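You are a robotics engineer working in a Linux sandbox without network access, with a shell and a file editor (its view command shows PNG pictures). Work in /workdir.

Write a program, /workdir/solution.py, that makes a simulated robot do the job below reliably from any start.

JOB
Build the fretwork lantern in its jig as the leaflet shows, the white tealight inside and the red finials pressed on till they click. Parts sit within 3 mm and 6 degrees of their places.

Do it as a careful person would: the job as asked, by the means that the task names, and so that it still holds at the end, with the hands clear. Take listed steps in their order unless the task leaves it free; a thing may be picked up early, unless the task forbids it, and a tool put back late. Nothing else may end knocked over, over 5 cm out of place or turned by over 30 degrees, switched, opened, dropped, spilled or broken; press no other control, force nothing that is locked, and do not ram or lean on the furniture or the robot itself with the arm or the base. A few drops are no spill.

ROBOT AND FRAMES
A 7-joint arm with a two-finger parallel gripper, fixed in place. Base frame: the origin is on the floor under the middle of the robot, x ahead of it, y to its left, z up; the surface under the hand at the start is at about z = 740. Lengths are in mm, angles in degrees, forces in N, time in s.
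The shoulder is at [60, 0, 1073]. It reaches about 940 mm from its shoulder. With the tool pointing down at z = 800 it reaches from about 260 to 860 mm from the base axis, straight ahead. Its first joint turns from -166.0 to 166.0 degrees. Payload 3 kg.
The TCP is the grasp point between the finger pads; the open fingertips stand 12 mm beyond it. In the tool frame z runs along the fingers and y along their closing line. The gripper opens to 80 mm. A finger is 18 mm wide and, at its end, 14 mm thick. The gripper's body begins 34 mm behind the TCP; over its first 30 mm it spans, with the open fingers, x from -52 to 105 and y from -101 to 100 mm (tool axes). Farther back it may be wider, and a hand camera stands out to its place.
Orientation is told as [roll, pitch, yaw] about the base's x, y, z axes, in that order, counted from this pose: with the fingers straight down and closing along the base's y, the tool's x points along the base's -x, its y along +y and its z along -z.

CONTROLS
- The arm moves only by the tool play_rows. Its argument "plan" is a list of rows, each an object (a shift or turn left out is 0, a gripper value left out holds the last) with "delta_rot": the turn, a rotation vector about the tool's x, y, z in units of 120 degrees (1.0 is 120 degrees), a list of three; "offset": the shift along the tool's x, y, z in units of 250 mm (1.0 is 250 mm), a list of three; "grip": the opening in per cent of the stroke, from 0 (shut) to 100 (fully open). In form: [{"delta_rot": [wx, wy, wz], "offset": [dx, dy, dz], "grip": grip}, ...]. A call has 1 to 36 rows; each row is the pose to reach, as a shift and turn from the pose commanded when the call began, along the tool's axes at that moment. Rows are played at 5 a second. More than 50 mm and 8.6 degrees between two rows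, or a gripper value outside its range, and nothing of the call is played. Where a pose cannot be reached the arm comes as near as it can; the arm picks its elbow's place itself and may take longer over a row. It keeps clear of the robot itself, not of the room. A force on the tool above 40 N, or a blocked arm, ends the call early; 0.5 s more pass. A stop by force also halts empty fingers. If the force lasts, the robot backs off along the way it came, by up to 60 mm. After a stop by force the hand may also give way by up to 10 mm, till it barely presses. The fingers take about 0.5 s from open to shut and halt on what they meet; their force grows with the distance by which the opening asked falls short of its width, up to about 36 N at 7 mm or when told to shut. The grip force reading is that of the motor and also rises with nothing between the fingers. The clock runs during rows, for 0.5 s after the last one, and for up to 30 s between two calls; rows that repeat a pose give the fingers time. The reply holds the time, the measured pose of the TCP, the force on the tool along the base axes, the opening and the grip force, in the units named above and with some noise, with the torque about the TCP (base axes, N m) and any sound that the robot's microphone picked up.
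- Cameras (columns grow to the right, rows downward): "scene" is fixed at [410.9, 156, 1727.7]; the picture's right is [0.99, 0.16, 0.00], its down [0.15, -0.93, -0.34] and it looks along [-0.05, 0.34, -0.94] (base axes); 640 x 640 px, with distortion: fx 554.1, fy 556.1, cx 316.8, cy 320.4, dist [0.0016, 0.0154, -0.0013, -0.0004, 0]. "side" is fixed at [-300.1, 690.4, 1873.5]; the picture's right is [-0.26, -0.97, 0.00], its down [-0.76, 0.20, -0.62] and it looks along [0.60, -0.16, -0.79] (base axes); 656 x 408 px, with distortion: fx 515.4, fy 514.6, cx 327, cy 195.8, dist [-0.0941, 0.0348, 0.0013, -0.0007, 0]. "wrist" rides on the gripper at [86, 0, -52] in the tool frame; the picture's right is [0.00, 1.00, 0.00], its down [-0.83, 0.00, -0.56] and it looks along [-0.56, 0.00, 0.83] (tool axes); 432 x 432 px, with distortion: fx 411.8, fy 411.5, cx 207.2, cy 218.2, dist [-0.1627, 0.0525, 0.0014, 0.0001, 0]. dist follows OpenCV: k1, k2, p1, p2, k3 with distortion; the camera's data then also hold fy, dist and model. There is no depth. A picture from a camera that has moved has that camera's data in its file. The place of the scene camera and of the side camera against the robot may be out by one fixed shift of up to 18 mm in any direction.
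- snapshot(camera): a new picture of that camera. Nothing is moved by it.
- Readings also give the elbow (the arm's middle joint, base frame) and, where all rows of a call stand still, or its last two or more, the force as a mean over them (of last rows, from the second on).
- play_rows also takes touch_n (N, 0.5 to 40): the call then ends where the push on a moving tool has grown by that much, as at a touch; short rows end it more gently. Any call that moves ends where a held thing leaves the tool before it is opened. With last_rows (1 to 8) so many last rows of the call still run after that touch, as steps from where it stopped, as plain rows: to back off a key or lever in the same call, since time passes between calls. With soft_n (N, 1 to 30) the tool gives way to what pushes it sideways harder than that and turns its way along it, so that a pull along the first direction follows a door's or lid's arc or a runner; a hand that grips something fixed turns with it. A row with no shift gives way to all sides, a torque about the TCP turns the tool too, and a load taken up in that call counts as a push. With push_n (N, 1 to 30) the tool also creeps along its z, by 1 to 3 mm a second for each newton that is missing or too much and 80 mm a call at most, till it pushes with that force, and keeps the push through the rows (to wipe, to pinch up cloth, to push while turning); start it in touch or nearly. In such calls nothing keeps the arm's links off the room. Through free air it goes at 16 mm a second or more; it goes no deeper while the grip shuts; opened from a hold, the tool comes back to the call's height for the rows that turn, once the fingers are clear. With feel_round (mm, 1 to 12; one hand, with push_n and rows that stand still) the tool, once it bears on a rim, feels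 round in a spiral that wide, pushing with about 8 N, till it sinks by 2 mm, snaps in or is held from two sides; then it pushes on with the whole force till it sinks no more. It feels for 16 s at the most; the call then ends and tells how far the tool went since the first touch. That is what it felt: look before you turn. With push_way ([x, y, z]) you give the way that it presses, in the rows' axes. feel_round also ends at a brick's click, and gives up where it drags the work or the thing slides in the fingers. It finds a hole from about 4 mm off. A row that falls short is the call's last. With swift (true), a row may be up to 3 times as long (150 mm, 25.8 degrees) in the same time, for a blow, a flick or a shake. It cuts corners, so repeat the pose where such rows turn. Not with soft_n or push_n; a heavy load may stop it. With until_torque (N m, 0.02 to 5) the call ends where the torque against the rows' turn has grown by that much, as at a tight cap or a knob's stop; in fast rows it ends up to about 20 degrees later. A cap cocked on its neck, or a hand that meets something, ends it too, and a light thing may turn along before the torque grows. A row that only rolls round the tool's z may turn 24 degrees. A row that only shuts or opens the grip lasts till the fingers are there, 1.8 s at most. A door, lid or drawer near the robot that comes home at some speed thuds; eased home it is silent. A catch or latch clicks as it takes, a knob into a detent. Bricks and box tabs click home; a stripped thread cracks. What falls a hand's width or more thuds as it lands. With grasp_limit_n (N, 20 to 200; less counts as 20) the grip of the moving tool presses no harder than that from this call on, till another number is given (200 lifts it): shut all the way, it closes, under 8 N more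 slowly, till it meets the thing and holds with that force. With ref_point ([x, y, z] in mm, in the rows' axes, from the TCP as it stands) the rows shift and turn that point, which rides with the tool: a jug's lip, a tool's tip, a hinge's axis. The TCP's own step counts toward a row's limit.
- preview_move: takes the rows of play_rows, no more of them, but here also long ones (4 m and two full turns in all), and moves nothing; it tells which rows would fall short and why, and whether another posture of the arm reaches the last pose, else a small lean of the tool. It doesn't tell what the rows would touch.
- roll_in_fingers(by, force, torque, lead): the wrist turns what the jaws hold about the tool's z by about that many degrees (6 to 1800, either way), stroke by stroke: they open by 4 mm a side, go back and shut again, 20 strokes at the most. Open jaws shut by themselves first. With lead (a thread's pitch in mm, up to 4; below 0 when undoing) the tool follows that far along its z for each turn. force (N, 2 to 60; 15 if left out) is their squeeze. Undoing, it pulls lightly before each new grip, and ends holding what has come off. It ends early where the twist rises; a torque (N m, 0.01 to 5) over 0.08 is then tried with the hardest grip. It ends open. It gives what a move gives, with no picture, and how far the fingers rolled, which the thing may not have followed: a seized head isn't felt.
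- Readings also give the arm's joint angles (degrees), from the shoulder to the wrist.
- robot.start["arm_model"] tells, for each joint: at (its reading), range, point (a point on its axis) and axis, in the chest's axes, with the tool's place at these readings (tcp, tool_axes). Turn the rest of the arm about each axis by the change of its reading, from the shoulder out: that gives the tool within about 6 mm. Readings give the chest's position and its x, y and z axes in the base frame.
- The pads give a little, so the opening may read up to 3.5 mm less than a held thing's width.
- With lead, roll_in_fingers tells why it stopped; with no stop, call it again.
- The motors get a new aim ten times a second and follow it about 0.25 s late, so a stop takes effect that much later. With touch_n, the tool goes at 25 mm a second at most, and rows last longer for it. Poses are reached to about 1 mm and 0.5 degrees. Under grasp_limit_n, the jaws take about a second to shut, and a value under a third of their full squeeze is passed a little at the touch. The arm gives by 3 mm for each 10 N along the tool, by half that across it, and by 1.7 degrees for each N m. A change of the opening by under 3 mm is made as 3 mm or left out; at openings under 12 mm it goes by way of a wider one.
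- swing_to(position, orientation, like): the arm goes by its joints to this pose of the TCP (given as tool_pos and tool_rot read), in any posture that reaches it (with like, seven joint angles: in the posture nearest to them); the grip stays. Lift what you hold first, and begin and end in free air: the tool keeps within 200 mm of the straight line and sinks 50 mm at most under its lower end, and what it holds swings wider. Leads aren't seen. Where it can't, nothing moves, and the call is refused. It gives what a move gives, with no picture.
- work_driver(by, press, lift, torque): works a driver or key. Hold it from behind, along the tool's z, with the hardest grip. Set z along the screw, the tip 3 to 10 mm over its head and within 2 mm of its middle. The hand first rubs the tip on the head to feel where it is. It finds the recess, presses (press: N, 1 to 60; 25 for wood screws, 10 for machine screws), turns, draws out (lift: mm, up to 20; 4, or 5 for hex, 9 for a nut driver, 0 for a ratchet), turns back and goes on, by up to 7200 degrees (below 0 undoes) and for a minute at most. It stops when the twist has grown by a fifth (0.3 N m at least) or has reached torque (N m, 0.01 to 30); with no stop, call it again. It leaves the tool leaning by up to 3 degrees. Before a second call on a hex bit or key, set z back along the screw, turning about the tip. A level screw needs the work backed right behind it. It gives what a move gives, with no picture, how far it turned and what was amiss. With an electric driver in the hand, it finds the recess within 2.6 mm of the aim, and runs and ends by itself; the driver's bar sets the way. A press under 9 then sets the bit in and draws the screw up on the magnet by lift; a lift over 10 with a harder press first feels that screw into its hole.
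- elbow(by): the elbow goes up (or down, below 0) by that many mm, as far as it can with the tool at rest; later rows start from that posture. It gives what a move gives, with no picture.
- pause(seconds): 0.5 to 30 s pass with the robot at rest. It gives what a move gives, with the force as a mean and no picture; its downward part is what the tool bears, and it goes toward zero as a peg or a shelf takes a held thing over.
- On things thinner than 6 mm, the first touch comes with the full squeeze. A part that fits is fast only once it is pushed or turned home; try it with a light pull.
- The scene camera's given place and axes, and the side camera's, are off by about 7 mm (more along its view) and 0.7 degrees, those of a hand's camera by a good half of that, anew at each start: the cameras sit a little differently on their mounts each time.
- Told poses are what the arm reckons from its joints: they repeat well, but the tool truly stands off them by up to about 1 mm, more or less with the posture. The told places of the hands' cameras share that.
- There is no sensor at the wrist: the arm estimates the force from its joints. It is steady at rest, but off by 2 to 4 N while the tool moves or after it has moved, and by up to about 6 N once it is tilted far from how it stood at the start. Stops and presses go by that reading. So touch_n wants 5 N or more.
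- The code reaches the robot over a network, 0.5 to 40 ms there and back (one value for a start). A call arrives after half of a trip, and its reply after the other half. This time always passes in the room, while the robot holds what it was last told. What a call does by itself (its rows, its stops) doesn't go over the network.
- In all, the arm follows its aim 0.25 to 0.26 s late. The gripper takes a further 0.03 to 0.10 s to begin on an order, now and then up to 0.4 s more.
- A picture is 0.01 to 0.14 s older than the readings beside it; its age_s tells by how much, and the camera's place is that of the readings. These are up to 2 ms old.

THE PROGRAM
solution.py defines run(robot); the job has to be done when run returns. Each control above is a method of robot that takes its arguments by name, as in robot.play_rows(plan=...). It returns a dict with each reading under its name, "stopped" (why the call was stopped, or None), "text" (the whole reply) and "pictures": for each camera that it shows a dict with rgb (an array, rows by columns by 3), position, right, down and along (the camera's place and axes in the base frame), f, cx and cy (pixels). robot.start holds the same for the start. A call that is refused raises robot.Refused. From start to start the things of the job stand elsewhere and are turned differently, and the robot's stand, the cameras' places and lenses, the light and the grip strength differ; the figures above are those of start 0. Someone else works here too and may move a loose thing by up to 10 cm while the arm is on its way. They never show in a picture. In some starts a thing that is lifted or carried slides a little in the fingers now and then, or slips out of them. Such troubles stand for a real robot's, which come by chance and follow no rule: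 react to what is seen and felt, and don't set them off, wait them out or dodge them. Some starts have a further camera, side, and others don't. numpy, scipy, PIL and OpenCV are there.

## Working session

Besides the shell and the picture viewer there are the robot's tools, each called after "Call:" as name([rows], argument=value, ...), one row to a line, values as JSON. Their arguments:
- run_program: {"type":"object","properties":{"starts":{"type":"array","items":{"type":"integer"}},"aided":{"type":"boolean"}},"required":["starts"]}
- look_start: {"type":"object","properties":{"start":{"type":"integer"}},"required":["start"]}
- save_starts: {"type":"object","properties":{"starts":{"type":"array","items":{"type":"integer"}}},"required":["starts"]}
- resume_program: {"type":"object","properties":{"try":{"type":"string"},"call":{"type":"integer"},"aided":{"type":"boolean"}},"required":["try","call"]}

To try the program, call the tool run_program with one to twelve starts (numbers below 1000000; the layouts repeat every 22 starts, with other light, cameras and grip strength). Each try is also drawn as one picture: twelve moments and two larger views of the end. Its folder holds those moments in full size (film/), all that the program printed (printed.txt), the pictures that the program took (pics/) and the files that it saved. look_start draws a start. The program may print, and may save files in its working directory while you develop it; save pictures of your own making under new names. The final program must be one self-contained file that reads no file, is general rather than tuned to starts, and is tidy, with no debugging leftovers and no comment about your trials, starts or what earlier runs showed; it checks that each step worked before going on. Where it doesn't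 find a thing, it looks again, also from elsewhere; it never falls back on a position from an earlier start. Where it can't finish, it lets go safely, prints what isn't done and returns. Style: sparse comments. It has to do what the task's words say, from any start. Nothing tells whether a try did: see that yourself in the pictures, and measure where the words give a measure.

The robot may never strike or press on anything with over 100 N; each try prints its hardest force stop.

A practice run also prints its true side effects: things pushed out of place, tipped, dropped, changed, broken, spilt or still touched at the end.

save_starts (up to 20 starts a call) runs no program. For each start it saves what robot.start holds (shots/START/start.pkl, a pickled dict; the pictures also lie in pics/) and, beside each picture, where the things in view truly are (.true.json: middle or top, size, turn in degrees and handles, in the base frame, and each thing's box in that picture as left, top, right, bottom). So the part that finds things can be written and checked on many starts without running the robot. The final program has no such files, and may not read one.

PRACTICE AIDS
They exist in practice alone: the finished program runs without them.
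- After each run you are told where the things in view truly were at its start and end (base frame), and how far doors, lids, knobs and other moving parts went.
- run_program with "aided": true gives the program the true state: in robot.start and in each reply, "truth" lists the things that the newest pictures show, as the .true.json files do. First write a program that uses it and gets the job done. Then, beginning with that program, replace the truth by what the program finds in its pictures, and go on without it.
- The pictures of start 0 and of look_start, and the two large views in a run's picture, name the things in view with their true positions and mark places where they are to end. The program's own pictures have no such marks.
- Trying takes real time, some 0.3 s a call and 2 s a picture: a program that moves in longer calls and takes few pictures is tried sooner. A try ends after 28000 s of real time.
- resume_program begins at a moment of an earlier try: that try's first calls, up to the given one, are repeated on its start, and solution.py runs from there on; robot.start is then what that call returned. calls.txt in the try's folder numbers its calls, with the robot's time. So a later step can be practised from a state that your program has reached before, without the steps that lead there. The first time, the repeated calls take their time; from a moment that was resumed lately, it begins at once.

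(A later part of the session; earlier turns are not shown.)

```bash
cd /workdir && cat src/30_arm.py src/40_kit.py src/50_room.py
```

```text
# ---------------------------------------------------------------- the arm

FINGER_HALF, FINGER_END, PAD_THICK = 9.0, 9.5, 9.43
TILT = np.radians(34.25)
MOUNT = Pose([86.4, 0, -52], [[0, -np.cos(TILT), -np.sin(TILT)], [1, 0, 0], [0, -np.sin(TILT), np.cos(TILT)]])


class Arm:
    """Moves and looks in true coordinates, given the joints' zero errors and the camera's true mount."""

    def __init__(self, robot):
        self.robot, self.chain = robot, Chain(robot.start)
        self.mount, self.joint_error = MOUNT, np.zeros(7)
        self.read(robot.start)
        self.aim = self.pose

    def read(self, reply):
        self.reply, self.stopped = reply, reply.get("stopped")
        roll, pitch, yaw = reply["tool_rot"]
        self.told = Pose(reply["tool_pos"], tool(yaw, pitch, roll))
        self.q, self.width = np.array(reply["joint angles"], float), float(reply["width"])
        self.force = np.array(reply["contact_force"], float)
        self.joints = [a[0] for a in self.chain.forward(self.q)[2:]]
        self.pose = self.corrected(self.told, self.joints, self.joint_error)

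    @staticmethod
    def corrected(told, joints, error):
        axes, points = joints
        return Pose(told.p + np.radians(error) @ np.cross(axes, told.p - points), turn(error @ axes) @ told.R)

    def play(self, poses, grip=None, **options):
        back = self.aim.inv()
        rows = [{"offset": (d.p / 250).tolist(), "delta_rot": (turn_of(d.R) / 120).tolist()}
                for d in (back @ pose for pose in poses)]
        if grip is not None:
            for row in rows:
                row["grip"] = float(np.clip(grip / 0.8, 0, 100))
        self.read(self.robot.play_rows(plan=rows, **options))
        self.aim = self.pose if self.stopped else poses[-1]
        return not self.stopped

    def move(self, *path, step=40.0, rest=0, **options):
        """Straight lines through the poses, step mm a row. False if something stopped it."""
        poses, last = [], self.aim
        for goal in path:
            far, round_by = last.gap(goal)
            count = max(1, int(np.ceil(max(far / step, round_by / 8))))
            poses += [last.toward(goal, (i + 1) / count) for i in range(count)]
            last = goal
        poses += [last] * rest
        return all(self.play(poses[i:i + 36], **options) for i in range(0, len(poses), 36))

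    def settle(self, goal, point=(0, 0, 0), within=0.6):
        """Takes out what the servos leave over, for a point that rides with the tool."""
        for gain in (1.0, 0.6, 0.5, 0.4):
            miss = goal(point) - self.pose(point)
            if np.linalg.norm(miss * vec(1, 1, 0.4)) < within:
                break
            self.aim = goal + -gain * miss
            self.move(goal)
        self.aim = goal

    def swing(self, posture):
        path = [Pose(p, R) for p, R in zip(*self.chain.forward(np.linspace(self.q, posture, 12))[:2])]
        angles = Rotation.from_matrix(path[-1].R @ TOOL_DOWN).as_euler("xyz", degrees=True)
        try:
            self.read(self.robot.swing_to(position=path[-1].p.tolist(), orientation=angles.tolist(), like=posture.tolist()))
        except self.robot.Refused:
            note("REFUSED", None, self.q, posture)
            return self.move(*path, touch_n=15)
        self.aim = self.pose
        return not self.stopped

    def grip(self, opening, limit=200):
        self.play([self.aim] * 2, opening, grasp_limit_n=limit)
        return self.width

    def look(self):
        picture = self.robot.snapshot(camera="wrist")["pictures"]["wrist"]
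        view = View(picture)
        view.told = Pose(self.told.p, view.pose.R @ MOUNT.R.T)
        view.joints, view.width = self.joints, self.width
        view.hand = self.corrected(view.told, self.joints, self.joint_error)
        view.pose = view.hand @ self.mount
        for side in (1, -1):
            inner = side * (self.width / 2 - 1.5)
            view.cover(view.hand(corners([-10, inner, -12], [10, inner + side * 17, FINGER_END + 1])))
            view.cover(view.hand(corners([-11, inner + side * 8, -30], [11, inner + side * 30, -4])))
        return view

    def overview(self, camera="scene"):
        return View(self.robot.snapshot(camera=camera)["pictures"][camera])


# ---------------------------------------------------------------- the kit
# The site's frame lies on the table under the jig's middle, with y toward the racks.

TABLE, BASE_TOP, RECESS, POST_HEIGHT, PEG_TOP, ROOF_THICK, SPAN = 740.0, 22.0, 14.5, 100.0, 122.0, 10.0, 48.0
TENON, SLOT_DEPTH = 17.0, 20.0
RACK_PLACES, POST_ROW, PANEL_ROW = (-84, -28, 28, 84), 170.0, 290.0
CORNERS = ((-1, -1), (1, -1), (1, 1), (-1, 1))
ANY, LIGHTER, DARKER = (0, 0, 0), (1, 1, 1), (-1, -1, -1)
OFF_WOOD, ONTO_WOOD, OFF_RED, OFF_PINE = (-1, 0, 0.8), (0.7, 0, -1), (-1, 1.3, 0), (-1, -1, 0.3)


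class Box:
    def __init__(self, low, high, pose=Pose()):
        low, high = np.asarray(low, float), np.asarray(high, float)
        self.pose, self.half = pose @ Pose((low + high) / 2), (high - low) / 2

    def placed(self, pose, grow=0.0):
        return Box(-self.half - grow, self.half + grow, pose @ self.pose)

    def corners(self, grow=0.0):
        return self.pose(corners(-self.half - grow, self.half + grow))


class Shape:
    """Convex pieces, the change of colour off their outline, marks on faces that look up, a point to press on,
    and by colour some points that show it."""

    def __init__(self, name, pieces, change, marks=None, top=None, **dabs):
        self.name, self.pieces, self.change, self.marks, self.top, self.dabs = name, pieces, change, marks, top, dabs
        self.boxes = [Box(piece.min(0), piece.max(0)) for piece in pieces]
        self.middle = self.boxes[0].pose.p

    def edges(self, view, pose):
        eye = pose.inv()(view.pose.p)
        edges = silhouette(self.pieces, eye, self.change, max(1.0, np.linalg.norm(eye - self.middle) / 150))
        return edges + self.marks if self.marks and eye[2] > self.marks.at[:, 2].max() else edges


def square(half, bottom, top):
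    return corners([-half, -half, bottom], [half, half, top])


def rings(count, *profile):
    return np.vstack([circle([0, 0, z], r, 0, count).at for r, z in profile])


def mirrored(*points):
    return np.array([(side * x, 0, z) for x, z in points for side in (1, -1)], float)


TEALIGHT = Shape("tealight", [lathe((19.1, 0), (19.1, 17))], ANY, circle([0, 0, 17], 19.1, DARKER, 48), white=rings(8, (16, 16), (8, 16)))
PEG = Shape("peg", [lathe((3.6, POST_HEIGHT), (3.6, PEG_TOP - 5), (1.7, PEG_TOP))], OFF_PINE)
POST = Shape("post", [square(10, 0, POST_HEIGHT), np.vstack([square(6, -15, 0), square(4.3, -17, -15)]), *PEG.pieces], ANY, top=PEG_TOP * Z,
             dark=np.vstack([square(3, -14, -7), *(square(8, z, z + 19) for z in (2, 40, 79))]), pine=np.outer((105, 110, 115, 119), Z))
PANEL = Shape("panel", [np.vstack([corners([-42.5, -2, 3], [42.5, 2, 99.5]), corners([-39.5, -2, 0], [39.5, 2, 3])])], OFF_PINE, top=99.5 * Z,
              pine=mirrored((12, 4), (38, 5), (39, 28), (39, 50), (39, 72), (39, 96), (12, 96), (24, 81), (28, 75)),
              dark=mirrored((4, 78), (18, 58), (23, 42), (23, 20), (8, 20), (8, 50)))
ROOF = Shape("roof", [np.vstack([square(65, 0, ROOF_THICK - 1.5), square(63.5, 0, ROOF_THICK)]), lathe((23.3, ROOF_THICK), (23.3, 28.5), (22, 30))],
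             OFF_WOOD, sum(circle([i * SPAN, j * SPAN, 9.6], 4, (1, 0, 0), 16) for i, j in CORNERS), (-14, -14, 30),
             dark=np.vstack([square(62, 2, 8), rings(4, (62, 5), (21, 28)), rings(8, (45, 5))]))
FINIAL = Shape("finial", [lathe((9.7, 0), (9.8, 13), (8.3, 17.6), (3.4, 22)), lathe((3.4, 22), (2.6, 25))], OFF_RED, top=25 * Z,
               red=rings(6, (8.5, 1), (8.5, 13), (1.5, 23)))
KIT = {TEALIGHT: 1, POST: 4, PANEL: 4, ROOF: 1, FINIAL: 4}

JIG = [Box([-45, -84, 0], [45, 84, 12]), Box([-84, -45, 0], [84, 45, 12]), Box([-65, -65, 0], [65, 65, BASE_TOP])]
LANTERN = Box([-66, -66, 0], [66, 66, 157])
RACKS = [Box([-120, POST_ROW - 22, 0], [120, POST_ROW + 22, 22]), Box([-110, PANEL_ROW - 55, 0], [110, PANEL_ROW + 55, 24])]
SCREWS = sum(circle([i * a, j * b, 12.05], 3.56, ONTO_WOOD, 16) for i, j in CORNERS for a, b in ((74.78, 32.88), (32.88, 74.78)))
BASE_MARKS = sum(oblong([i * SPAN, j * SPAN, BASE_TOP - 1], 6.3, 6.3, (1, 0, 0)) for i, j in CORNERS)
BASE_IN_JIG = Shape("base", [box.corners() for box in JIG], OFF_WOOD, SCREWS + BASE_MARKS)
POST_PLACES = [Pose([x, POST_ROW, BASE_TOP]) for x in RACK_PLACES]
PANEL_PLACES = [Pose([x, PANEL_ROW, 4], Rz(90)) for x in RACK_PLACES]
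SITE = Shape("site", [box.corners() for box in JIG + RACKS] + [place(POST.pieces[0]) for place in POST_PLACES]
             + [place(PANEL.pieces[0]) for place in PANEL_PLACES], OFF_WOOD)
LEAN = Pose(R=turn(30 * Y))
LEAFLET = Shape("leaflet", [LEAN(corners([0, -212, 0], [1, 212, 305]))], DARKER)
LEAFLET_STAND = [Box([0, -212, 0], [4, 212, 306], LEAN), Box([0, -212, -5], [190, 212, 0]), Box([0, -130, 0], [165, 130, 306], LEAN)]
LYING, ON_SHOULDER = Pose([-12.5, 0, 9.8], turn(90 * Y)), Pose([-12, 0, 13.1], turn(106.5 * Y))
AT_REST = {TEALIGHT: Pose(), POST: Pose([-50, 0, 10], turn(90 * Y)), ROOF: Pose(), FINIAL: LYING}
ON_TABLE = (30, 30, 0.01, 0.01, 0.01, 30)


def warmth(rgb):
    return np.log((rgb[..., 0] + 4) / (rgb[..., 2] + 4))


def colours(view):
    """Masks of what is wooden, dark wood, pine, red and white, told against the grey of the table."""
    rgb, clear = view.smooth, view.hidden == 0
    grey = clear & (np.abs(warmth(rgb)) < 0.4) & (rgb.sum(2) > 0.7 * np.percentile(rgb.sum(2)[clear], 70))
    rgb = rgb * (128 / np.median(rgb[grey], axis=0))
    ruddy, yellow = -np.diff(np.log(rgb + 4)).transpose(2, 0, 1)
    red = rgb @ vec(1, -2, 1) > 0.19 * rgb.sum(2) + 10
    pine = (yellow > np.maximum(0.3, 1.4 * ruddy)) & (ruddy < 0.42)
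    masks = {"wood": (warmth(rgb) > 0.42) & ~red, "dark": (ruddy > 0.38) & ~pine & ~red, "pine": pine, "red": red, "white": rgb.min(2) > 165}
    return {colour: mask & clear for colour, mask in masks.items()}


def find_site(view, near, reach, yaws):
    """Matches the plan of jig and racks to the wooden parts of the picture. Gives the pose and the match (to 1)."""
    step, size = 4.0, 95
    span = step * np.arange(-size - reach // step, size + reach // step + 1)
    uv = view.project(np.stack(np.broadcast_arrays(near[0] + span, near[1] + span[:, None], TABLE + 20), -1))
    seen = view.sees(uv).astype(np.float32)
    wood = (2 * view.sample(uv, colours(view)["wood"].astype(np.float32)) - 1) * seen
    found = (-1, None)
    for yaw in yaws:
        plan = np.zeros((2 * size + 1,) * 2, np.uint8)
        for box in JIG + RACKS:
            cv2.fillConvexPoly(plan, cv2.convexHull(np.rint((box.corners(-2) @ Rz(yaw).T)[:, :2] / step + size).astype(np.int32)), 1)
        plan = 2 * plan.astype(np.float32) - cv2.dilate(plan, cv2.getStructuringElement(cv2.MORPH_ELLIPSE, (15, 15)))
        score = cv2.matchTemplate(wood, plan, cv2.TM_CCORR)
        _, top, _, (i, j) = cv2.minMaxLoc(score)
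        if top > found[0]:
            in_view = (np.abs(plan) * seen[j:j + len(plan), i:i + len(plan)]).sum()
            found = top, Pose([near[0] + span[i + size], near[1] + span[j + size], TABLE], Rz(yaw)), top / in_view
    return found[1:]


# ---------------------------------------------------------------- keeping clear

BODY = [Box([-32, -103, -105], [32, 103, -60]), Box([-26, -102, -60], [26, 102, -34]), Box([-54, -45, -95], [-26, 45, -41]),
        Box([26, -18, -95], [110, 18, -40]), Box([-52, -98, -155], [52, 112, -105]), Box([-52, -52, -295], [52, 52, -155])]
FINGER = [Box([-half, 0, back], [half, thick, front])
          for half, thick, back, front in ((9, 14, -6, 12), (10, 17.5, -10, -6), (10, 21, -15, -10), (11, 26.5, -34, -15))]
FOREARM = [Box([-400, -62, -62], [-58, 135, 62])] + [Box([-58, -62, -28], [58, 135, 28], Pose(R=turn(angle * Y))) for angle in (0, 60, 120)]
FAR_ENOUGH = 40.0


def table_top(height=TABLE):
    return Box([-1500, -1500, -100], [1500, 1500, height])


def stacked(boxes):
    return np.array([b.pose.p for b in boxes]), np.array([b.pose.R for b in boxes]), np.array([b.half for b in boxes])


def carried(boxes, p, R):
    """The boxes at each of the poses: middles, axes and half sizes, by pose and box."""
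    middle, axes, half = stacked(boxes)
    return p[:, None] + middle @ R.transpose(0, 2, 1), R[:, None] @ axes, np.tile(half, (len(p), 1, 1))


def fingers(p, R, width):
    sides = (carried(FINGER, p + side[:, :, 1] * np.reshape(width, (-1, 1)) / 2, side) for side in (R, R @ Rz(180)))
    return [np.concatenate(pair, 1) for pair in zip(*sides)]


def links(chain, q):
    _, _, axes, points = chain.forward(q)
    return carried(FOREARM, points[:, 5], np.stack([axes[:, 4], axes[:, 5], np.cross(axes[:, 4], axes[:, 5])], -1))


def clearance(moving, fixed):
    """By pose, the least gap between the moving boxes and the fixed ones; negative where they overlap."""
    (p, R, half), (fixed_p, fixed_R, fixed_half) = moving, stacked(fixed)
    extent, fixed_extent = (np.abs(R) * half[..., None, :]).sum(-1), (np.abs(fixed_R) * fixed_half[:, None]).sum(-1)
    rough = (np.abs(p[:, :, None] - fixed_p) - extent[:, :, None] - fixed_extent).max(-1)
    n, k, m = np.nonzero(rough < FAR_ENOUGH)
    a, b = R[n, k].transpose(0, 2, 1), fixed_R[m].transpose(0, 2, 1)
    ways = np.concatenate([a, b, unit(np.cross(a[:, :, None], b[:, None]).reshape(-1, 9, 3) + 1e-7)], 1)
    gaps = (np.abs(ways @ (p[n, k] - fixed_p[m])[..., None]) - np.abs(ways @ R[n, k]) @ half[n, k, :, None]
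            - np.abs(ways @ fixed_R[m]) @ fixed_half[m, :, None])
    least = np.full(len(p), FAR_ENOUGH)
    np.minimum.at(least, n, gaps.max((1, 2), initial=-1e3))
    return least


def as_arrays(poses):
    return np.array([a.p for a in poses]), np.array([a.R for a in poses])
```

```bash
cd /workdir && cat src/60_bench.py src/70_hand.py
```

```text
# ---------------------------------------------------------------- the things on the table

class Part:
    """A part's pose, how far it may be from there, whether it lies any old way, and whether it is built in."""

    def __init__(self, shape, pose, slack, astray=False):
        self.shape, self.pose, self.slack, self.astray, self.built = shape, pose, slack, astray, False

    @property
    def middle(self):
        return self.pose(self.shape.middle)

    def same_as(self, other):
        return (self.shape is other.shape and np.linalg.norm(self.middle - other.middle) < 3
                and self.pose.R[:, 2] @ other.pose.R[:, 2] > np.cos(np.radians(4)))

    def boxes(self):
        return [box.placed(self.pose, self.slack) for box in self.shape.boxes]


def resting(shape, spot, spread=0):
    """Poses in which the shape may rest at a spot of the table."""
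    if shape is FINIAL:
        return [spot @ Pose(R=Rz(yaw)) @ LYING for yaw in range(0, 360, 15)] + [spot]
    return [spot @ Pose(R=Rz(yaw)) for yaw in (range(-spread, spread + 1, 2) if shape is ROOF else [0])]


def support(views, shape, p, R):
    """For each pose, how well the views' evidence bears out the shape's colours."""
    total = 0
    for colour, dabs in shape.dabs.items():
        points = p[:, None] + dabs @ R.transpose(0, 2, 1)
        for view in views:
            uv = view.project(points)
            total += (view.nearest(uv, view.evidence[colour]) * view.sees(uv) * view.unblocked(points, uv)).sum(1) / np.sqrt(len(dabs))
    return total


def hunches(views, shape, table, rng, count=8000):
    """Random poses that put a point of the shape on the ray of a pixel of its colour that nothing known accounts for."""
    p, R = [np.zeros((0, 3))], [np.zeros((0, 3, 3))]
    for view in views:
        for colour, dabs in shape.dabs.items():
            pixels = np.argwhere(view.evidence[colour] > 0.8)[:, ::-1]
            if len(pixels):
                R.append(Rotation.from_quat(rng.normal(size=(count, 4))).as_matrix())
                points = view.on_level(rng.choice(pixels, count), table + 170 * rng.random(count) ** 2)
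                p.append(points - (R[-1] @ rng.choice(dabs, count)[..., None])[..., 0])
    return np.vstack(p), np.vstack(R)


def track_down(views, shape, table):
    """The pose, of any kind, in which the views show a part that the bench does not know; first the share of its edges that agree."""
    rng = np.random.default_rng(len(views))
    p, R = hunches(views, shape, table, rng)
    score = support(views, shape, p, R)
    for scale in np.geomspace(1, 0.05, 24):
        keep = np.argsort(-score)[:int(300 * scale)]
        p, R, score = p[keep], R[keep], score[keep]
        for _ in range(12 if len(p) else 0):
            flip = 90 * np.eye(3)[rng.integers(3, size=len(p))] * rng.choice([0, 0, 0, 0, 0, 1, -1, 2], (len(p), 1))
            size = scale * rng.random((len(p), 1))
            new_R = R @ turn(flip) @ turn(20 * size * rng.normal(size=p.shape))
            new_p = p + (R - new_R) @ shape.middle + 14 * size * rng.normal(size=p.shape)
            new_score = support(views, shape, new_p, new_R)
            up = new_score > score
            p[up], R[up], score[up] = new_p[up], new_R[up], new_score[up]
    close = [view for view in views if view.hand]
    starts = [Pose(p[i], R[i] @ Rz(roll)) for i in np.argsort(-score)[:3] if score[i] > 0 for roll in ((0, 30, 60) if shape is POST else [0])]
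    fits = [refine(close, shape, pose, Pose(pose(shape.middle)), (5, 5, 5, 6, 6, 6), (6, 4, 2.5, 1.5)) for pose in starts]
    note("tracked", None, np.sort(-score)[:3], [round(share, 2) for share, _ in fits])
    return best(fits + [(0, None)])


def patches(view, mask, level):
    """Oblongs round the mask's patches, taken to lie at that level: middle and turn, and the two sides."""
    for contour in cv2.findContours(mask.astype(np.uint8), cv2.RETR_EXTERNAL, cv2.CHAIN_APPROX_NONE)[0]:
        middle, sides, yaw = cv2.minAreaRect(view.on_level(contour[:, 0], level)[:, :2].astype(np.float32))
        yield Pose([*middle, level], Rz(yaw)), np.array(sides)


class Bench:
    """Where the jig, the parts and the things to keep clear of are."""

    def __init__(self, site, eye, leaflet):
        self.site, self.base, self.eye, self.leaflet = site, site, eye, leaflet
        self.parts, self.others = [], []

    @classmethod
    def seen_in(cls, view):
        """From a picture of the scene camera; None if it does not show the jig, the racks and the leaflet."""
        site, match = find_site(view, view.on_level(view.centre, TABLE)[0], 300, range(0, 360, 4))
        share, site = refine([view], SITE, site, site, (15, 15, 15, 0.7, 0.7, 3), (8, 5, 3, 2, 1.5))
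        eye, site = site.inv() @ view.pose, Pose(site.p, Rz(site.yaw)).at_height(TABLE)
        view.pose = site @ eye
        middle = site @ Pose([200, 0, 0])
        agreed, leaflet = locate(view, LEAFLET, [middle.turned(middle, yaw) for yaw in range(-12, 13, 2)], middle, 200, ON_TABLE)
        note("bench", None, match, share, agreed)
        return cls(site, eye, site.inv() @ leaflet) if match > 0.6 and min(share, agreed) > 0.4 else None

    @property
    def table(self):
        return self.site.p[2]

    def stock(self):
        self.parts = [Part(shape, self.site @ place, 1.0)
                      for shape, places in ((POST, POST_PLACES), (PANEL, PANEL_PLACES)) for place in places]

    def waiting(self, shape):
        return [part for part in self.parts if part.shape is shape and not part.built]

    def count(self, shape):
        return sum(part.shape is shape and part.built for part in self.parts)

    def fixtures(self):
        return [box.placed(self.site) for box in JIG + RACKS] + [box.placed(self.site @ self.leaflet, 4) for box in LEAFLET_STAND]

    def obstacles(self, without=None):
        return self.fixtures() + self.others + [box for part in self.parts if part is not without for box in part.boxes()]

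    def weigh(self, view, shape):
        """Notes in the view, for each colour of the shape, where it is news (1), accounted for (0) or absent (-1)."""
        view.block(self.obstacles() + [table_top(self.table)])
        masks = colours(view)
        for colour in shape.dabs:
            boxes = self.others + [LEAFLET.boxes[0].placed(self.site @ self.leaflet, 4)] + [JIG[2].placed(self.site)] * (colour == "dark")
            known = np.zeros_like(view.hidden)
            for box in boxes + [box for part in self.parts if colour in part.shape.dabs for box in part.boxes()]:
                view.cover(box.corners(), known)
            seen = np.clip(2.5 * cv2.GaussianBlur(masks[colour].astype(np.float32), (0, 0), 1.5) - 0.3, 0, 1)
            view.evidence[colour] = seen * (known == 0) + seen - 1
        return view

    def missing(self):
        return [shape for shape, count in KIT.items() for _ in range(count - sum(part.shape is shape for part in self.parts))]

    def survey(self, view, tidy=True):
        """Finds the loose parts afresh in a picture from the scene camera; on a tidy bench, also the things that lie about."""
        view.pose = self.site @ self.eye
        known = [part for part in self.parts if part.shape in (TEALIGHT, ROOF, FINIAL) and not (part.built or part.astray)]
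        self.parts = [part for part in self.parts if part not in known]
        masks = self.search(view, known)
        if tidy:
            rest = cv2.morphologyEx(((masks["wood"] | masks["red"]) & (view.hidden == 0)).astype(np.uint8), cv2.MORPH_OPEN, np.ones((5, 5)))
            self.others = [Box([*-sides / 2 - 2, -20], [*sides / 2 + 2, 5], spot) for spot, sides in patches(view, rest, self.table + 20)]
        view.hidden[:] = 0

    def search(self, view, known=()):
        """Adds the loose parts that the picture shows, and hides in it all that is accounted for."""
        view.cover((self.site @ self.leaflet)(LEAFLET.boxes[0].corners(6)))
        for box in [box.placed(self.site) for box in JIG + RACKS] + [box for part in self.parts for box in part.boxes()]:
            view.cover(box.corners(), grow=1)
        masks = colours(view)
        for shape, colour, height, least, most in ((TEALIGHT, "white", 17, 20, 50), (ROOF, "wood", 10, 105, 155), (FINIAL, "red", 10, 6, 34)):
            spots = [spot.at_height(self.table) for spot, sides in patches(view, masks[colour], self.table + height)
                     if least < sides.min() and sides.max() < most and spot.gap(self.site)[0] < 600]
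            for spot in sorted(spots, key=lambda spot: spot.gap(self.site)[0]):
                share, pose = locate(view, shape, resting(shape, spot, 4), spot, 5, ON_TABLE)
                part = Part(shape, pose, 3.0)
                if share > 0.5 and shape in self.missing():
                    same = [old for old in known if old.shape is shape and np.linalg.norm(old.middle - part.middle) < 6]
                    self.parts.append(same[0] if same else part)
                    view.cover(pose(np.vstack(shape.pieces)), grow=3)
        return masks


# ---------------------------------------------------------------- finding the way

class Mover:
    """Takes the hand from place to place, clear of what the bench knows."""

    def __init__(self, robot):
        self.arm, self.bench = Arm(robot), None
        self.held, self.hold = None, None
        scene = View(robot.start["pictures"]["scene"])
        self.bearing = heading(scene.on_level(scene.centre, TABLE)[0])

    def judge(self, poses, width, obstacles):
        """Postures for the poses, and what each costs: more in a tight spot, infinite where it can't be taken."""
        (p, R), table = as_arrays(poses), table_top(self.bench.table)
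        tips = clearance(fingers(p, R, width), obstacles)
        body = clearance(carried(BODY, p, R), obstacles + [table])
        q, cost = np.zeros((len(p), 7)), np.full(len(p), np.inf)
        free = np.flatnonzero((tips > 0.8) & (body > 2.5))
        if len(free):
            q[free], spare = self.arm.chain.inverse([poses[i] for i in free])
            wrist = clearance(links(self.arm.chain, q[free]), obstacles + [table])
            tight = sum(weight * np.clip(want - got, 0, None) for weight, want, got in (
                (0.4, 25, spare), (1.5, 5, tips[free]), (0.7, 14, body[free]), (0.3, 30, wrist)))
            cost[free] = np.where((spare > 4) & (wrist > 5), tight + 0.05 * np.abs(q[free, 2]), np.inf)
        return q, cost

    def way_is_clear(self, path, obstacles):
        p, R = self.arm.chain.forward(path)[:2]
        boxes = BODY + ([box.placed(self.hold) for box in self.held.shape.boxes] if self.held else [])
        return all(clearance(moving, obstacles).min() > 20
                   for moving in (carried(boxes, p, R), fingers(p, R, self.arm.width), links(self.arm.chain, path)))

    def route(self, goal, like):
        """The lowest clear way by the joints: the poses over both ends, and the postures from one to the other."""
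        arm = self.arm
        obstacles = [table_top()] + (self.bench.obstacles(self.held) if self.bench else [])
        ends, postures = [arm.pose, goal], np.array([arm.q, like])
        for level in min(arm.pose.p[2], goal.p[2]) + np.arange(0, 330, 20):
            raised = [pose.at_height(max(level, pose.p[2])) for pose in ends]
            q, spare = arm.chain.inverse(raised, postures)
            for i in np.flatnonzero(spare > -0.5):
                ends[i], postures[i] = raised[i], q[i]
            # Where the hand can rise no further, the shoulder lifts the whole arm.
            tops = postures.copy()
            tops[:, 1] -= [np.degrees(max(level - end.p[2], 0) / np.hypot(*end.p[:2])) for end in ends]
            if self.way_is_clear(np.linspace(*tops, 60), obstacles):
                return ends, [postures[0], *np.linspace(*tops, 2 + int(np.abs(tops[1] - tops[0])[:6].max() // 70)), postures[1]]

    def travel(self, goal, like=None, detour=True):
        """Straight up, across and straight down."""
        arm = self.arm
        like = arm.chain.inverse([goal])[0][0] if like is None else like
        route = self.route(goal, like)
        if not route:
            if not detour:
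                raise Mishap("there is no clear way")
            self.travel(Pose(Rz(self.bearing) @ vec(480, 0, TABLE + 300), tool(self.bearing)), detour=False)
            return self.travel(goal, like, detour=False)
        (first, last), postures = route
        clear = first.p[2] <= arm.pose.p[2] or arm.move(first)
        for before, q in zip(postures, postures[1:]):
            clear = clear and (np.allclose(q, before) or arm.swing(q))
        if not (clear and arm.move(last, goal)):
            raise Mishap(arm.stopped)

    def go_to_best(self, poses, costs, width):
        q, cost = self.judge(poses, width, self.bench.obstacles(self.held))
        cost = cost + costs + 0.01 * np.abs(q - self.arm.q).sum(1)
        if np.isfinite(cost.min()):
            self.travel(poses[cost.argmin()], q[cost.argmin()])
        return np.isfinite(cost.min())

    def view_of(self, point, distance, pitches=(34, 20, 0, -20), yaws=range(0, 360, 30)):
        """Looks at the point, if it can be done, at the first of the pitches that comes easily."""
        camera = (MOUNT @ Pose([0, 0, distance])).inv()
        poses = [Pose(point, tool(self.bench.site.yaw + yaw, pitch) @ MOUNT.R) @ camera for pitch in pitches for yaw in yaws]
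        if self.go_to_best(poses, 3.0 * np.repeat(range(len(pitches)), len(yaws)), self.arm.width):
            return self.arm.look()

    def stand_aside(self, side=1):
        bearing = self.bearing + 52 * side
        if not self.bench:
            self.arm.move(self.arm.pose.at_height(max(self.arm.pose.p[2], TABLE + 320)))
        self.travel(Pose(Rz(bearing) @ vec(530, 0, TABLE + 320), tool(bearing)))

    def calibrate(self):
        """Finds the jig, the camera's mount and the joints' zero errors from views of the jig and the fingers."""
        arm, bench, views = self.arm, self.bench, []
        for yaw, pitch, distance, opening in ((0, 20, 340, 60), (0, -10, 240, 50), (-90, 0, 240, 10), (-60, 40, 220, 40),
                                              (30, 35, 220, 20), (90, 0, 240, 30), (120, 40, 220, 60), (180, 10, 250, 14),
                                              (170, 45, 220, 45)):
            arm.grip(opening)
            view = self.view_of(bench.site([0, 0, 15]), distance, [pitch], [yaw - 20, yaw, yaw + 20])
            if view:
                view.hidden[:] = 0
                share, view.site = locate(view, BASE_IN_JIG, [bench.site], bench.site, 14 if views else 45, (30, 30, 8, 0.5, 0.5, 3))
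                if share > 0.4:
                    views.append(view)
                    bench.site = Pose(view.site.p, Rz(view.site.yaw)).at_height(TABLE)
        if len(views) < 5:
            raise Trouble("the hand's camera does not find the jig")
        arm.mount, arm.joint_error, bench.site, bench.base = adjust(views, bench.site)
        arm.read(arm.reply)
        arm.aim = arm.pose


def pad_edges(width):
    """The edges of the dark pads in the tool's frame."""
    return sum(line([9, s * (width / 2 + 9.45), -2], [9, s * (width / 2 + 9.4), 8.5], s * Y, LIGHTER, 1.0)
               + line([9, s * (width / 2 + 3), 9.5], [9, s * (width / 2 + 7.5), 9.5], Z, LIGHTER, 1.0) for s in (1, -1))


def adjust(views, site):
    """The mount, joint errors, jig and base that explain all views best."""
    spread = np.r_[[5] * 3, [0.5] * 3, [0.15] * 6, 20, 20, 3, 3, 1, 1, 1]

    def model(x):
        jig = site.nudged([*x[12:15], 0, 0, x[15]])
        return MOUNT.nudged(x[:6]), np.r_[0, x[6:12]], jig, jig.nudged([*x[16:18], 0, 0, 0, x[18]])

    def frames(x):
        mount, error, jig, base = model(x)
        hands = [Arm.corrected(view.told, view.joints, error) for view in views]
        return [(hand @ mount, (jig, base, hand)) for hand in hands]

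    def misses(x):
        return np.concatenate([((view.project(places[k](at), camera) - found) * n).sum(1)
                               for view, (camera, places), marks in zip(views, frames(x), traced) for k, at, found, n in marks])

    x = np.zeros(len(spread))
    for stage, reach in enumerate((2.5, 6, 3, 1.5)):
        traced = []
        for view, (camera, places) in zip(views, frames(x)):
            if stage:
                view.pose = camera
            traced.append([])
            for k, edges in enumerate((SCREWS, BASE_MARKS, pad_edges(view.width))[:3 if stage else 2]):
                found, n, ok, _ = trace(view, edges.placed(places[k] if stage else view.site), reach if k == 2 else min(reach, 2.5))
                traced[-1].append((k, edges.at[ok], found[ok], n[ok]))
        x = least_squares(lambda x: np.r_[soften(misses(x), 4 if stage == 0 else reach / 4), 1.5 * x / spread], x, method="lm").x
    return model(x)
```

```bash
cd /workdir && sed -n 1,290p src/80_job.py
```

```text
# ---------------------------------------------------------------- grasps

class Grasp:
    """A pose of the tool, the opening to come with, the width to expect, and a cost.

    With the tool aside of the part, one finger sweeps the part in. It is let go by the drop above its place.
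    """

    def __init__(self, centred, width, play, cost, aside=0, drop=0):
        self.centred, self.pose, self.drop = centred, centred + aside * centred.R[:, 1], drop
        self.width, self.opening, self.cost = width, width + 2 * (play + abs(aside)), cost
        self.up = unit(Z - centred.R[2, 1] * centred.R[:, 1])


def over(point, yaw, pitch, floor, roll=0, reach=0):
    """The tool straight over the point, its fingers, which reach so far to each side, just touching the floor's height."""
    R = tool(yaw, pitch, roll)
    return Pose([point[0], point[1], floor + np.abs(R[2]) @ (9, reach, 12)], R)


def grasps(part):
    pose, middle = part.pose, part.middle
    if part.shape is TEALIGHT:
        return [Grasp(over(middle, yaw, pitch, pose.p[2] + 6.5), 38, 6, 0.3 * abs(pitch), drop=2)
                for yaw in range(0, 360, 10) for pitch in (0, 15, 28, 38, 47, -15, -26)]
    if part.shape is POST and pose.R[2, 2] < 0.9:
        return [Grasp(over(pose([0, 0, 85]), heading(pose.R[:, 2]), pitch, middle[2] - 8.5), 20, 5, 45 - pitch) for pitch in (45, 40)]
    if part.shape is POST:
        return [Grasp(over(pose.p, pose.yaw + yaw, 0, pose.p[2] + POST_HEIGHT - 18), 20, 5, 0) for yaw in (0, 90, 180, 270)]
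    if part.shape is PANEL:
        return [Grasp(over(pose([x, 0, 0]), pose.yaw + yaw, pitch, pose.p[2] + 78), 4, 7, 0.2 * abs(x) + 0.5 * abs(pitch), drop=0.4 * abs(pitch))
                for yaw in (0, 180) for x in (0, 12, -12, 24, -24) for pitch in (0, 8, -8, 16, 24, 32)]
    if part.shape is ROOF:
        return [Grasp(over(middle, pose.yaw + yaw, pitch, pose.p[2] + ROOF_THICK + 2.5), 46.5, 5,
                      0.5 * abs(pitch) + 0.2 * abs(wrap(yaw - 45, 90))) for yaw in range(0, 360, 15) for pitch in (0, 15, -15, 28)]
    if pose.R[2, 2] > 0.9:
        return [Grasp(over(pose.p, yaw, pitch, pose.p[2] + 1.3), 19.5, 4, 0.1 * abs(pitch + 25), drop=2)
                for yaw in range(0, 360, 20) for pitch in (-25, 0, 20)]
    return [Grasp(over(pose([0, 0, 11]), heading(pose.R[:, 2]), pitch, middle[2] - 8.5), 19.5, 5, 0.2 * abs(pitch - 40), drop=6)
            for pitch in (40, 45, 32, 25)]


def loose_grasps(part):
    """Any way to take a finial that is good enough to lay it down elsewhere."""
    axis, floor = heading(part.pose.R[:, 2]), part.middle[2] - 8.5
    if part.pose.R[2, 2] > 0.9:
        return grasps(part)
    found = []
    for yaw in range(0, 360, 10):
        skew = abs(wrap(yaw, 180))
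        width, centre = np.interp(skew, (0, 30, 45, 90), (19.5, 24, 25.5, 25)), np.interp(skew, (0, 90), (9, 12.5))
        cost = np.interp(skew, (0, 15, 45, 75, 90), (0, 4, 25, 16, 8))
        for pitch in (0, 12, 24, 34, 44, -12, -22):
            for roll, rise, aside in ((0, 0, 0), (0, 3.5, 0), (7, 0, 0), (-7, 0, 0), (0, 1, 12), (0, 1, -12)):
                pose = over(part.pose([0, 0, centre]), axis + yaw, pitch, floor + rise, roll, width / 2 + 17)
                found.append(Grasp(pose, width, 3, cost + 0.15 * abs(pitch) + abs(roll) + rise + 0.7 * abs(aside), aside))
    return found


def any_grasps(part, table):
    """Ways to take a part however it lies."""
    round_about = [Rz(yaw) @ X for yaw in range(0, 180, 15)]
    points, ways_across, width, most_lean = {
        TEALIGHT: ([8.5 * Z], round_about, 38, 180),
        POST: (np.outer((94, 85, 60, 35, 10), Z), (X, Y), 20, 180),
        PANEL: (mirrored((8, 90), (30, 90), (32, 70), (32, 50), (32, 30), (30, 10), (8, 10)), [Y], 4, 180),
        ROOF: ([25 * Z], round_about, 46.5, 12),
        FINIAL: ([10 * Z], round_about, 19.5, 180)}[part.shape]
    found = []
    for across in np.vstack([ways_across, np.negative(ways_across)]) @ part.pose.R.T:
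        roll, down = np.degrees(np.arcsin(abs(across[2]))), unit(across[2] * across - Z)
        for pitch in np.arange(-45, 46, 11.25) if roll < 35 else ():
            R = np.c_[np.cross(across, down), across, down] @ turn(pitch * Y)
            if -R[:, 2] @ part.pose.R[:, 2] >= np.cos(np.radians(most_lean)) - 1e-6:
                found += [Grasp(Pose(point - rise * down, R), width, play, 0.1 * (abs(pitch) + roll + i) + 0.6 * rise + 6 - play)
                          for i, point in enumerate(part.pose(points)) for rise in (0, 3.5, 7) for play in (6, 3)]
    if not found:
        return []
    p, R = as_arrays([grasp.pose for grasp in found])
    free = np.minimum(clearance(carried(BODY, p, R), part.boxes()) - 2, clearance(fingers(p, R, [g.opening for g in found]), [table_top(table)]))
    return [grasp for grasp, gap in zip(found, free) if gap > 0.8]


def telltales(shape, eye):
    """The edges by which a tealight or a finial shows how it sits in the fingers."""
    if shape is TEALIGHT:
        return circle([0, 0, 17], 19.1, DARKER, 96) + circle([0, 0, 17], 18.5, LIGHTER, 48)
    outline, rim = silhouette(shape.pieces, eye, shape.change, 1.0), circle([0, 0, 0], 9.5, ANY, 48)
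    return outline + rim[rim.facing(eye) > 0.2] + circle([0, 0, 0], 4, (1, 0, 0)) if eye[2] < 0 else outline


def slip(view, shape, hold):
    """How far a held part has slid along the fingers, and whether it has tipped between them."""
    slides = np.arange(-15, 50) / 3
    shifts = (slides[:, None, None] * Z + np.outer((-0.4, 0, 0.4), Y)).reshape(-1, 3) @ view.hand.R.T
    scores = []
    for tilt in (0, -20, -14, 14, 20) if shape is FINIAL else (0,):
        pose = view.hand @ Pose(R=turn(tilt * Y)) @ hold
        edges = telltales(shape, pose.inv()(view.pose.p)).placed(pose)
        scores.append(len(edges) * response(view, edges, shifts, 1.2).reshape(-1, 3).max(1))
    upright = scores[0]
    slid = upright.max() > 1.2 * upright[np.abs(slides) < 1.2].max()
    note("slip", None, slides[upright.argmax()], upright.max(), upright[np.abs(slides) < 1.2].max(), np.max(scores, 1))
    return slides[upright.argmax()] * slid, np.max(scores) > 1.25 * upright.max()


# ---------------------------------------------------------------- taking and placing

HOVER, EMPTY = 35.0, 1.0


class Handler(Mover):
    """Takes parts up, puts them into their places, and makes sure of each."""

    def __init__(self, robot):
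        super().__init__(robot)
        self.busy, self.grasp, self.gripped, self.source = None, None, None, None

    def spot(self, part, view):
        """Takes the part's pose afresh from a close view."""
        shape, spot = part.shape, Pose(part.middle).at_height(self.bench.table)
        kinds, reach, spread, least = [[part.pose]], 12, ON_TABLE, 0.55
        if part.astray:
            view.block(self.bench.obstacles(part))
            reach, spread, least = 2, (1, 1, 1, 0.5, 0.5, 0.5), 0.25
        elif shape is FINIAL:
            kinds = [resting(FINIAL, spot), [spot @ Pose(R=Rz(yaw)) @ ON_SHOULDER for yaw in range(0, 360, 15)]]
        elif shape is TEALIGHT:
            spread = (*ON_TABLE[:5], 0.01)
        elif shape is ROOF or part.pose.R[2, 2] < 0.9:
            kinds = [[part.pose.turned(spot, yaw) for yaw in (-3, 0, 3)]]
        else:
            reach, spread, least = 3, (*ON_TABLE[:5], 3), 0.3
        share, pose = best(locate(view, shape, guesses, Pose(part.middle), reach, spread) for guesses in kinds)
        note("spot", part, share, pose)
        if share < least:
            raise Mishap(f"the {shape.name} is not where it was")
        part.pose, part.slack = pose, 0.5

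    def rank(self, options, obstacles):
        """The easiest few of the grasps that can be made, each with its cost and posture."""
        options, ranked = sorted(options, key=lambda grasp: grasp.cost), []
        for i in range(0, len(options), 200):
            batch = options[i:i + 200]
            if len(ranked) == 10 and ranked[-1][0] < batch[0].cost + 5:
                break
            q, cost = self.judge([grasp.pose for grasp in batch], [grasp.opening for grasp in batch], obstacles)
            cost += [grasp.cost for grasp in batch] + 0.01 * np.abs(q - self.arm.q).sum(1)
            ranked = sorted(ranked + [item for item in zip(cost, batch, q) if np.isfinite(item[0])], key=lambda item: item[0])[:10]
        return ranked

    def choose(self, part, options, goals):
        """The easiest grasp that also serves for one of the goals. Gives it with its posture, the goal, and that posture."""
        obstacles = self.bench.obstacles(part)
        pairs = [(*item, goal) for item in self.rank(options, obstacles) for goal in goals]
        if pairs:
            cost, grasp, q, goal = zip(*pairs)
            q_goal, total = self.judge([place @ part.pose.inv() @ way.centred + way.drop * Z for way, place in zip(grasp, goal)],
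                                       [way.width + 10 for way in grasp], obstacles)
            total += cost + 0.015 * np.abs(q_goal - q).sum(1)
            i = total.argmin()
            if np.isfinite(total[i]):
                return grasp[i], q[i], goal[i], q_goal[i]

    def pick(self, part, ways, goals):
        """Takes the part up. Gives the goal that suits the grasp and its posture, or None if there is no way."""
        arm, looked = self.arm, False
        for _ in range(5):
            plan = self.choose(part, ways(part), goals)
            if not plan:
                return None
            grasp, q, goal, q_goal = plan
            above, self.busy = grasp.pose + grasp.up * (140 if part.shape is ROOF else 65), part
            if looked and np.all(np.less(arm.pose.gap(above), (20, 20))):
                break
            self.travel(above, q)
            arm.grip(max(grasp.opening, 44) if part.shape is FINIAL else grasp.opening)
            self.spot(part, arm.look())
            looked = True
        else:
            raise Mishap(f"the {part.shape.name} does not stay put")
        arm.move(above, grip=grasp.opening, rest=1)
        if not arm.move(grasp.pose, step=5, touch_n=7):
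            raise Mishap(f"the fingers met something beside the {part.shape.name}")
        arm.settle(grasp.pose)
        self.hold = grasp.centred.inv() @ part.pose + grasp.pose.inv()(arm.pose.p) * vec(-1, 0, -1)
        width = arm.grip(0, 20 if part.shape is TEALIGHT else 200)
        note("grip", part, width, grasp)
        if not -(7 if part.shape is FINIAL else 3.5) < width - grasp.width < 3:
            raise Mishap(f"the {part.shape.name} is not between the fingers")
        self.held, self.grasp, self.gripped, self.source = part, grasp, width, arm.q
        note("look", part)
        arm.move(grasp.pose + 40 * Z, step=15)
        note("look", part)
        self.feel_hold()
        return goal, q_goal

    def feel_hold(self):
        if self.arm.width < 0.5 * self.gripped:
            raise Mishap(f"the {self.held.shape.name} slipped in the fingers")

    def check_hold(self):
        """Makes sure that the part is still held, and allows for a slide where a picture can show it."""
        shape = self.held.shape
        self.feel_hold()
        if shape in (TEALIGHT, FINIAL):
            view = self.arm.look()
            view.hidden[:] = 0
            slide, tipped = slip(view, shape, self.hold)
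            if tipped:
                raise Mishap(f"the {shape.name} sits askew in the fingers")
            self.hold += slide * Z
            note("hold", self.held, slide, self.hold)

    def lower(self, goal, depth, tip):
        """Feels the held part down into the tool's goal, which it enters by the depth. Gives how far short it stops."""
        arm, entry = self.arm, goal + (depth + 3) * Z
        if arm.move(entry, step=5, touch_n=7):
            arm.settle(entry, tip)
            steps = ((max(depth - 7, 4), 2), (4, 5), (-1.5, 2))
            all(arm.move(goal + height * Z, step=step, touch_n=7) for height, step in (steps if depth > 13 else steps[2:]))
        note("lowered", self.held, arm.pose.p - goal.p)
        return arm.pose.p[2] - goal.p[2]

    def insert(self, goal, depth, foot):
        """Puts the held part into its place, trying round it if need be. Gives how far short of it the tool stops."""
        arm, depth, early = self.arm, depth - self.grasp.drop, 0
        fingers_way, ahead = arm.pose.R[:, 2], unit(np.cross(arm.pose.R[:, 1], Z))
        for yaw, aside in ((0, 0), (0, 0), (0, 1.8), (180, 1.8), (90, 1.8), (270, 1.8)):
            self.check_hold()
            aim = goal @ self.hold.inv() + self.grasp.drop * Z + aside * Rz(yaw) @ ahead
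            aim += early * (fingers_way / fingers_way[2] - Z)
            arm.move(aim.at_height(arm.aim.p[2]))
            short = self.lower(aim, depth, self.hold([0, 0, foot]))
            self.feel_hold()
            if short < min(depth - 3.3, 16):
                return short
            if self.held.shape not in (TEALIGHT, FINIAL):
                # A touch above where the place begins tells how far the part has slid.
                early = max(early, short - depth)
            arm.move(aim + (max(depth, short) + 15) * Z, step=15)
        raise Mishap(f"the {self.held.shape.name} does not go in")

    def release(self, play=5):
        arm, self.held = self.arm, None
        arm.grip(min(arm.width + 2 * play, 80))
        arm.move(arm.pose + 65 * Z, step=20)

    def set_down(self, place, like, height):
        """Takes the held part over the place, feels it down from that height, and lets go."""
        part, aim = self.held, place @ self.hold.inv()
        self.travel(aim + height * Z, like)
        self.arm.settle(aim + height * Z)
        self.arm.move(aim + 0.3 * Z, step=4, touch_n=7)
        if self.arm.width < EMPTY:
            raise Mishap(f"the {part.shape.name} slipped out of the fingers")
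        self.release(3)
        part.pose, part.slack = place, 1.0 if part.shape in (POST, PANEL) else 3.0

    def let_go(self):
        """Frees the hand; what it still holds goes back where it came from."""
        note("let go", self.held)
        if self.held and self.arm.width > EMPTY:
            self.set_down(self.held.pose, self.source, 40)
        else:
            self.release()

    def press(self, part, forces):
        """Presses the part home with the shut fingertips. Gives how far it then stands proud."""
        arm, seated = self.arm, part.pose(part.shape.top) + 12 * Z
        arm.grip(0)
        if not self.go_to_best([Pose(seated + 18 * Z, tool(self.bench.site.yaw + yaw)) for yaw in range(0, 360, 45)], 0, 0):
            raise Trouble(f"the {part.shape.name} cannot be pressed")
        above = arm.aim
        for force in forces:
            arm.move(above + -36 * Z, step=1, touch_n=force)
            proud, clicked = arm.pose.p[2] - seated[2], arm.reply.get("heard")
            note("press", part, clicked, arm.pose.p - seated)
            arm.move(above)
            if proud < (2.5 if clicked or part.shape is not FINIAL else 1):
                break
        arm.move(above + 47 * Z)
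        return proud

    def in_place(self, part):
        """Whether the hand's camera sees the part where it belongs."""
        shape = PEG if part.shape is POST else part.shape
        share, pose = locate(self.arm.look(), shape, [part.pose], Pose(part.pose(shape.middle)), 1, (1, 1, 3, 0.01, 0.01, 0.01))
```

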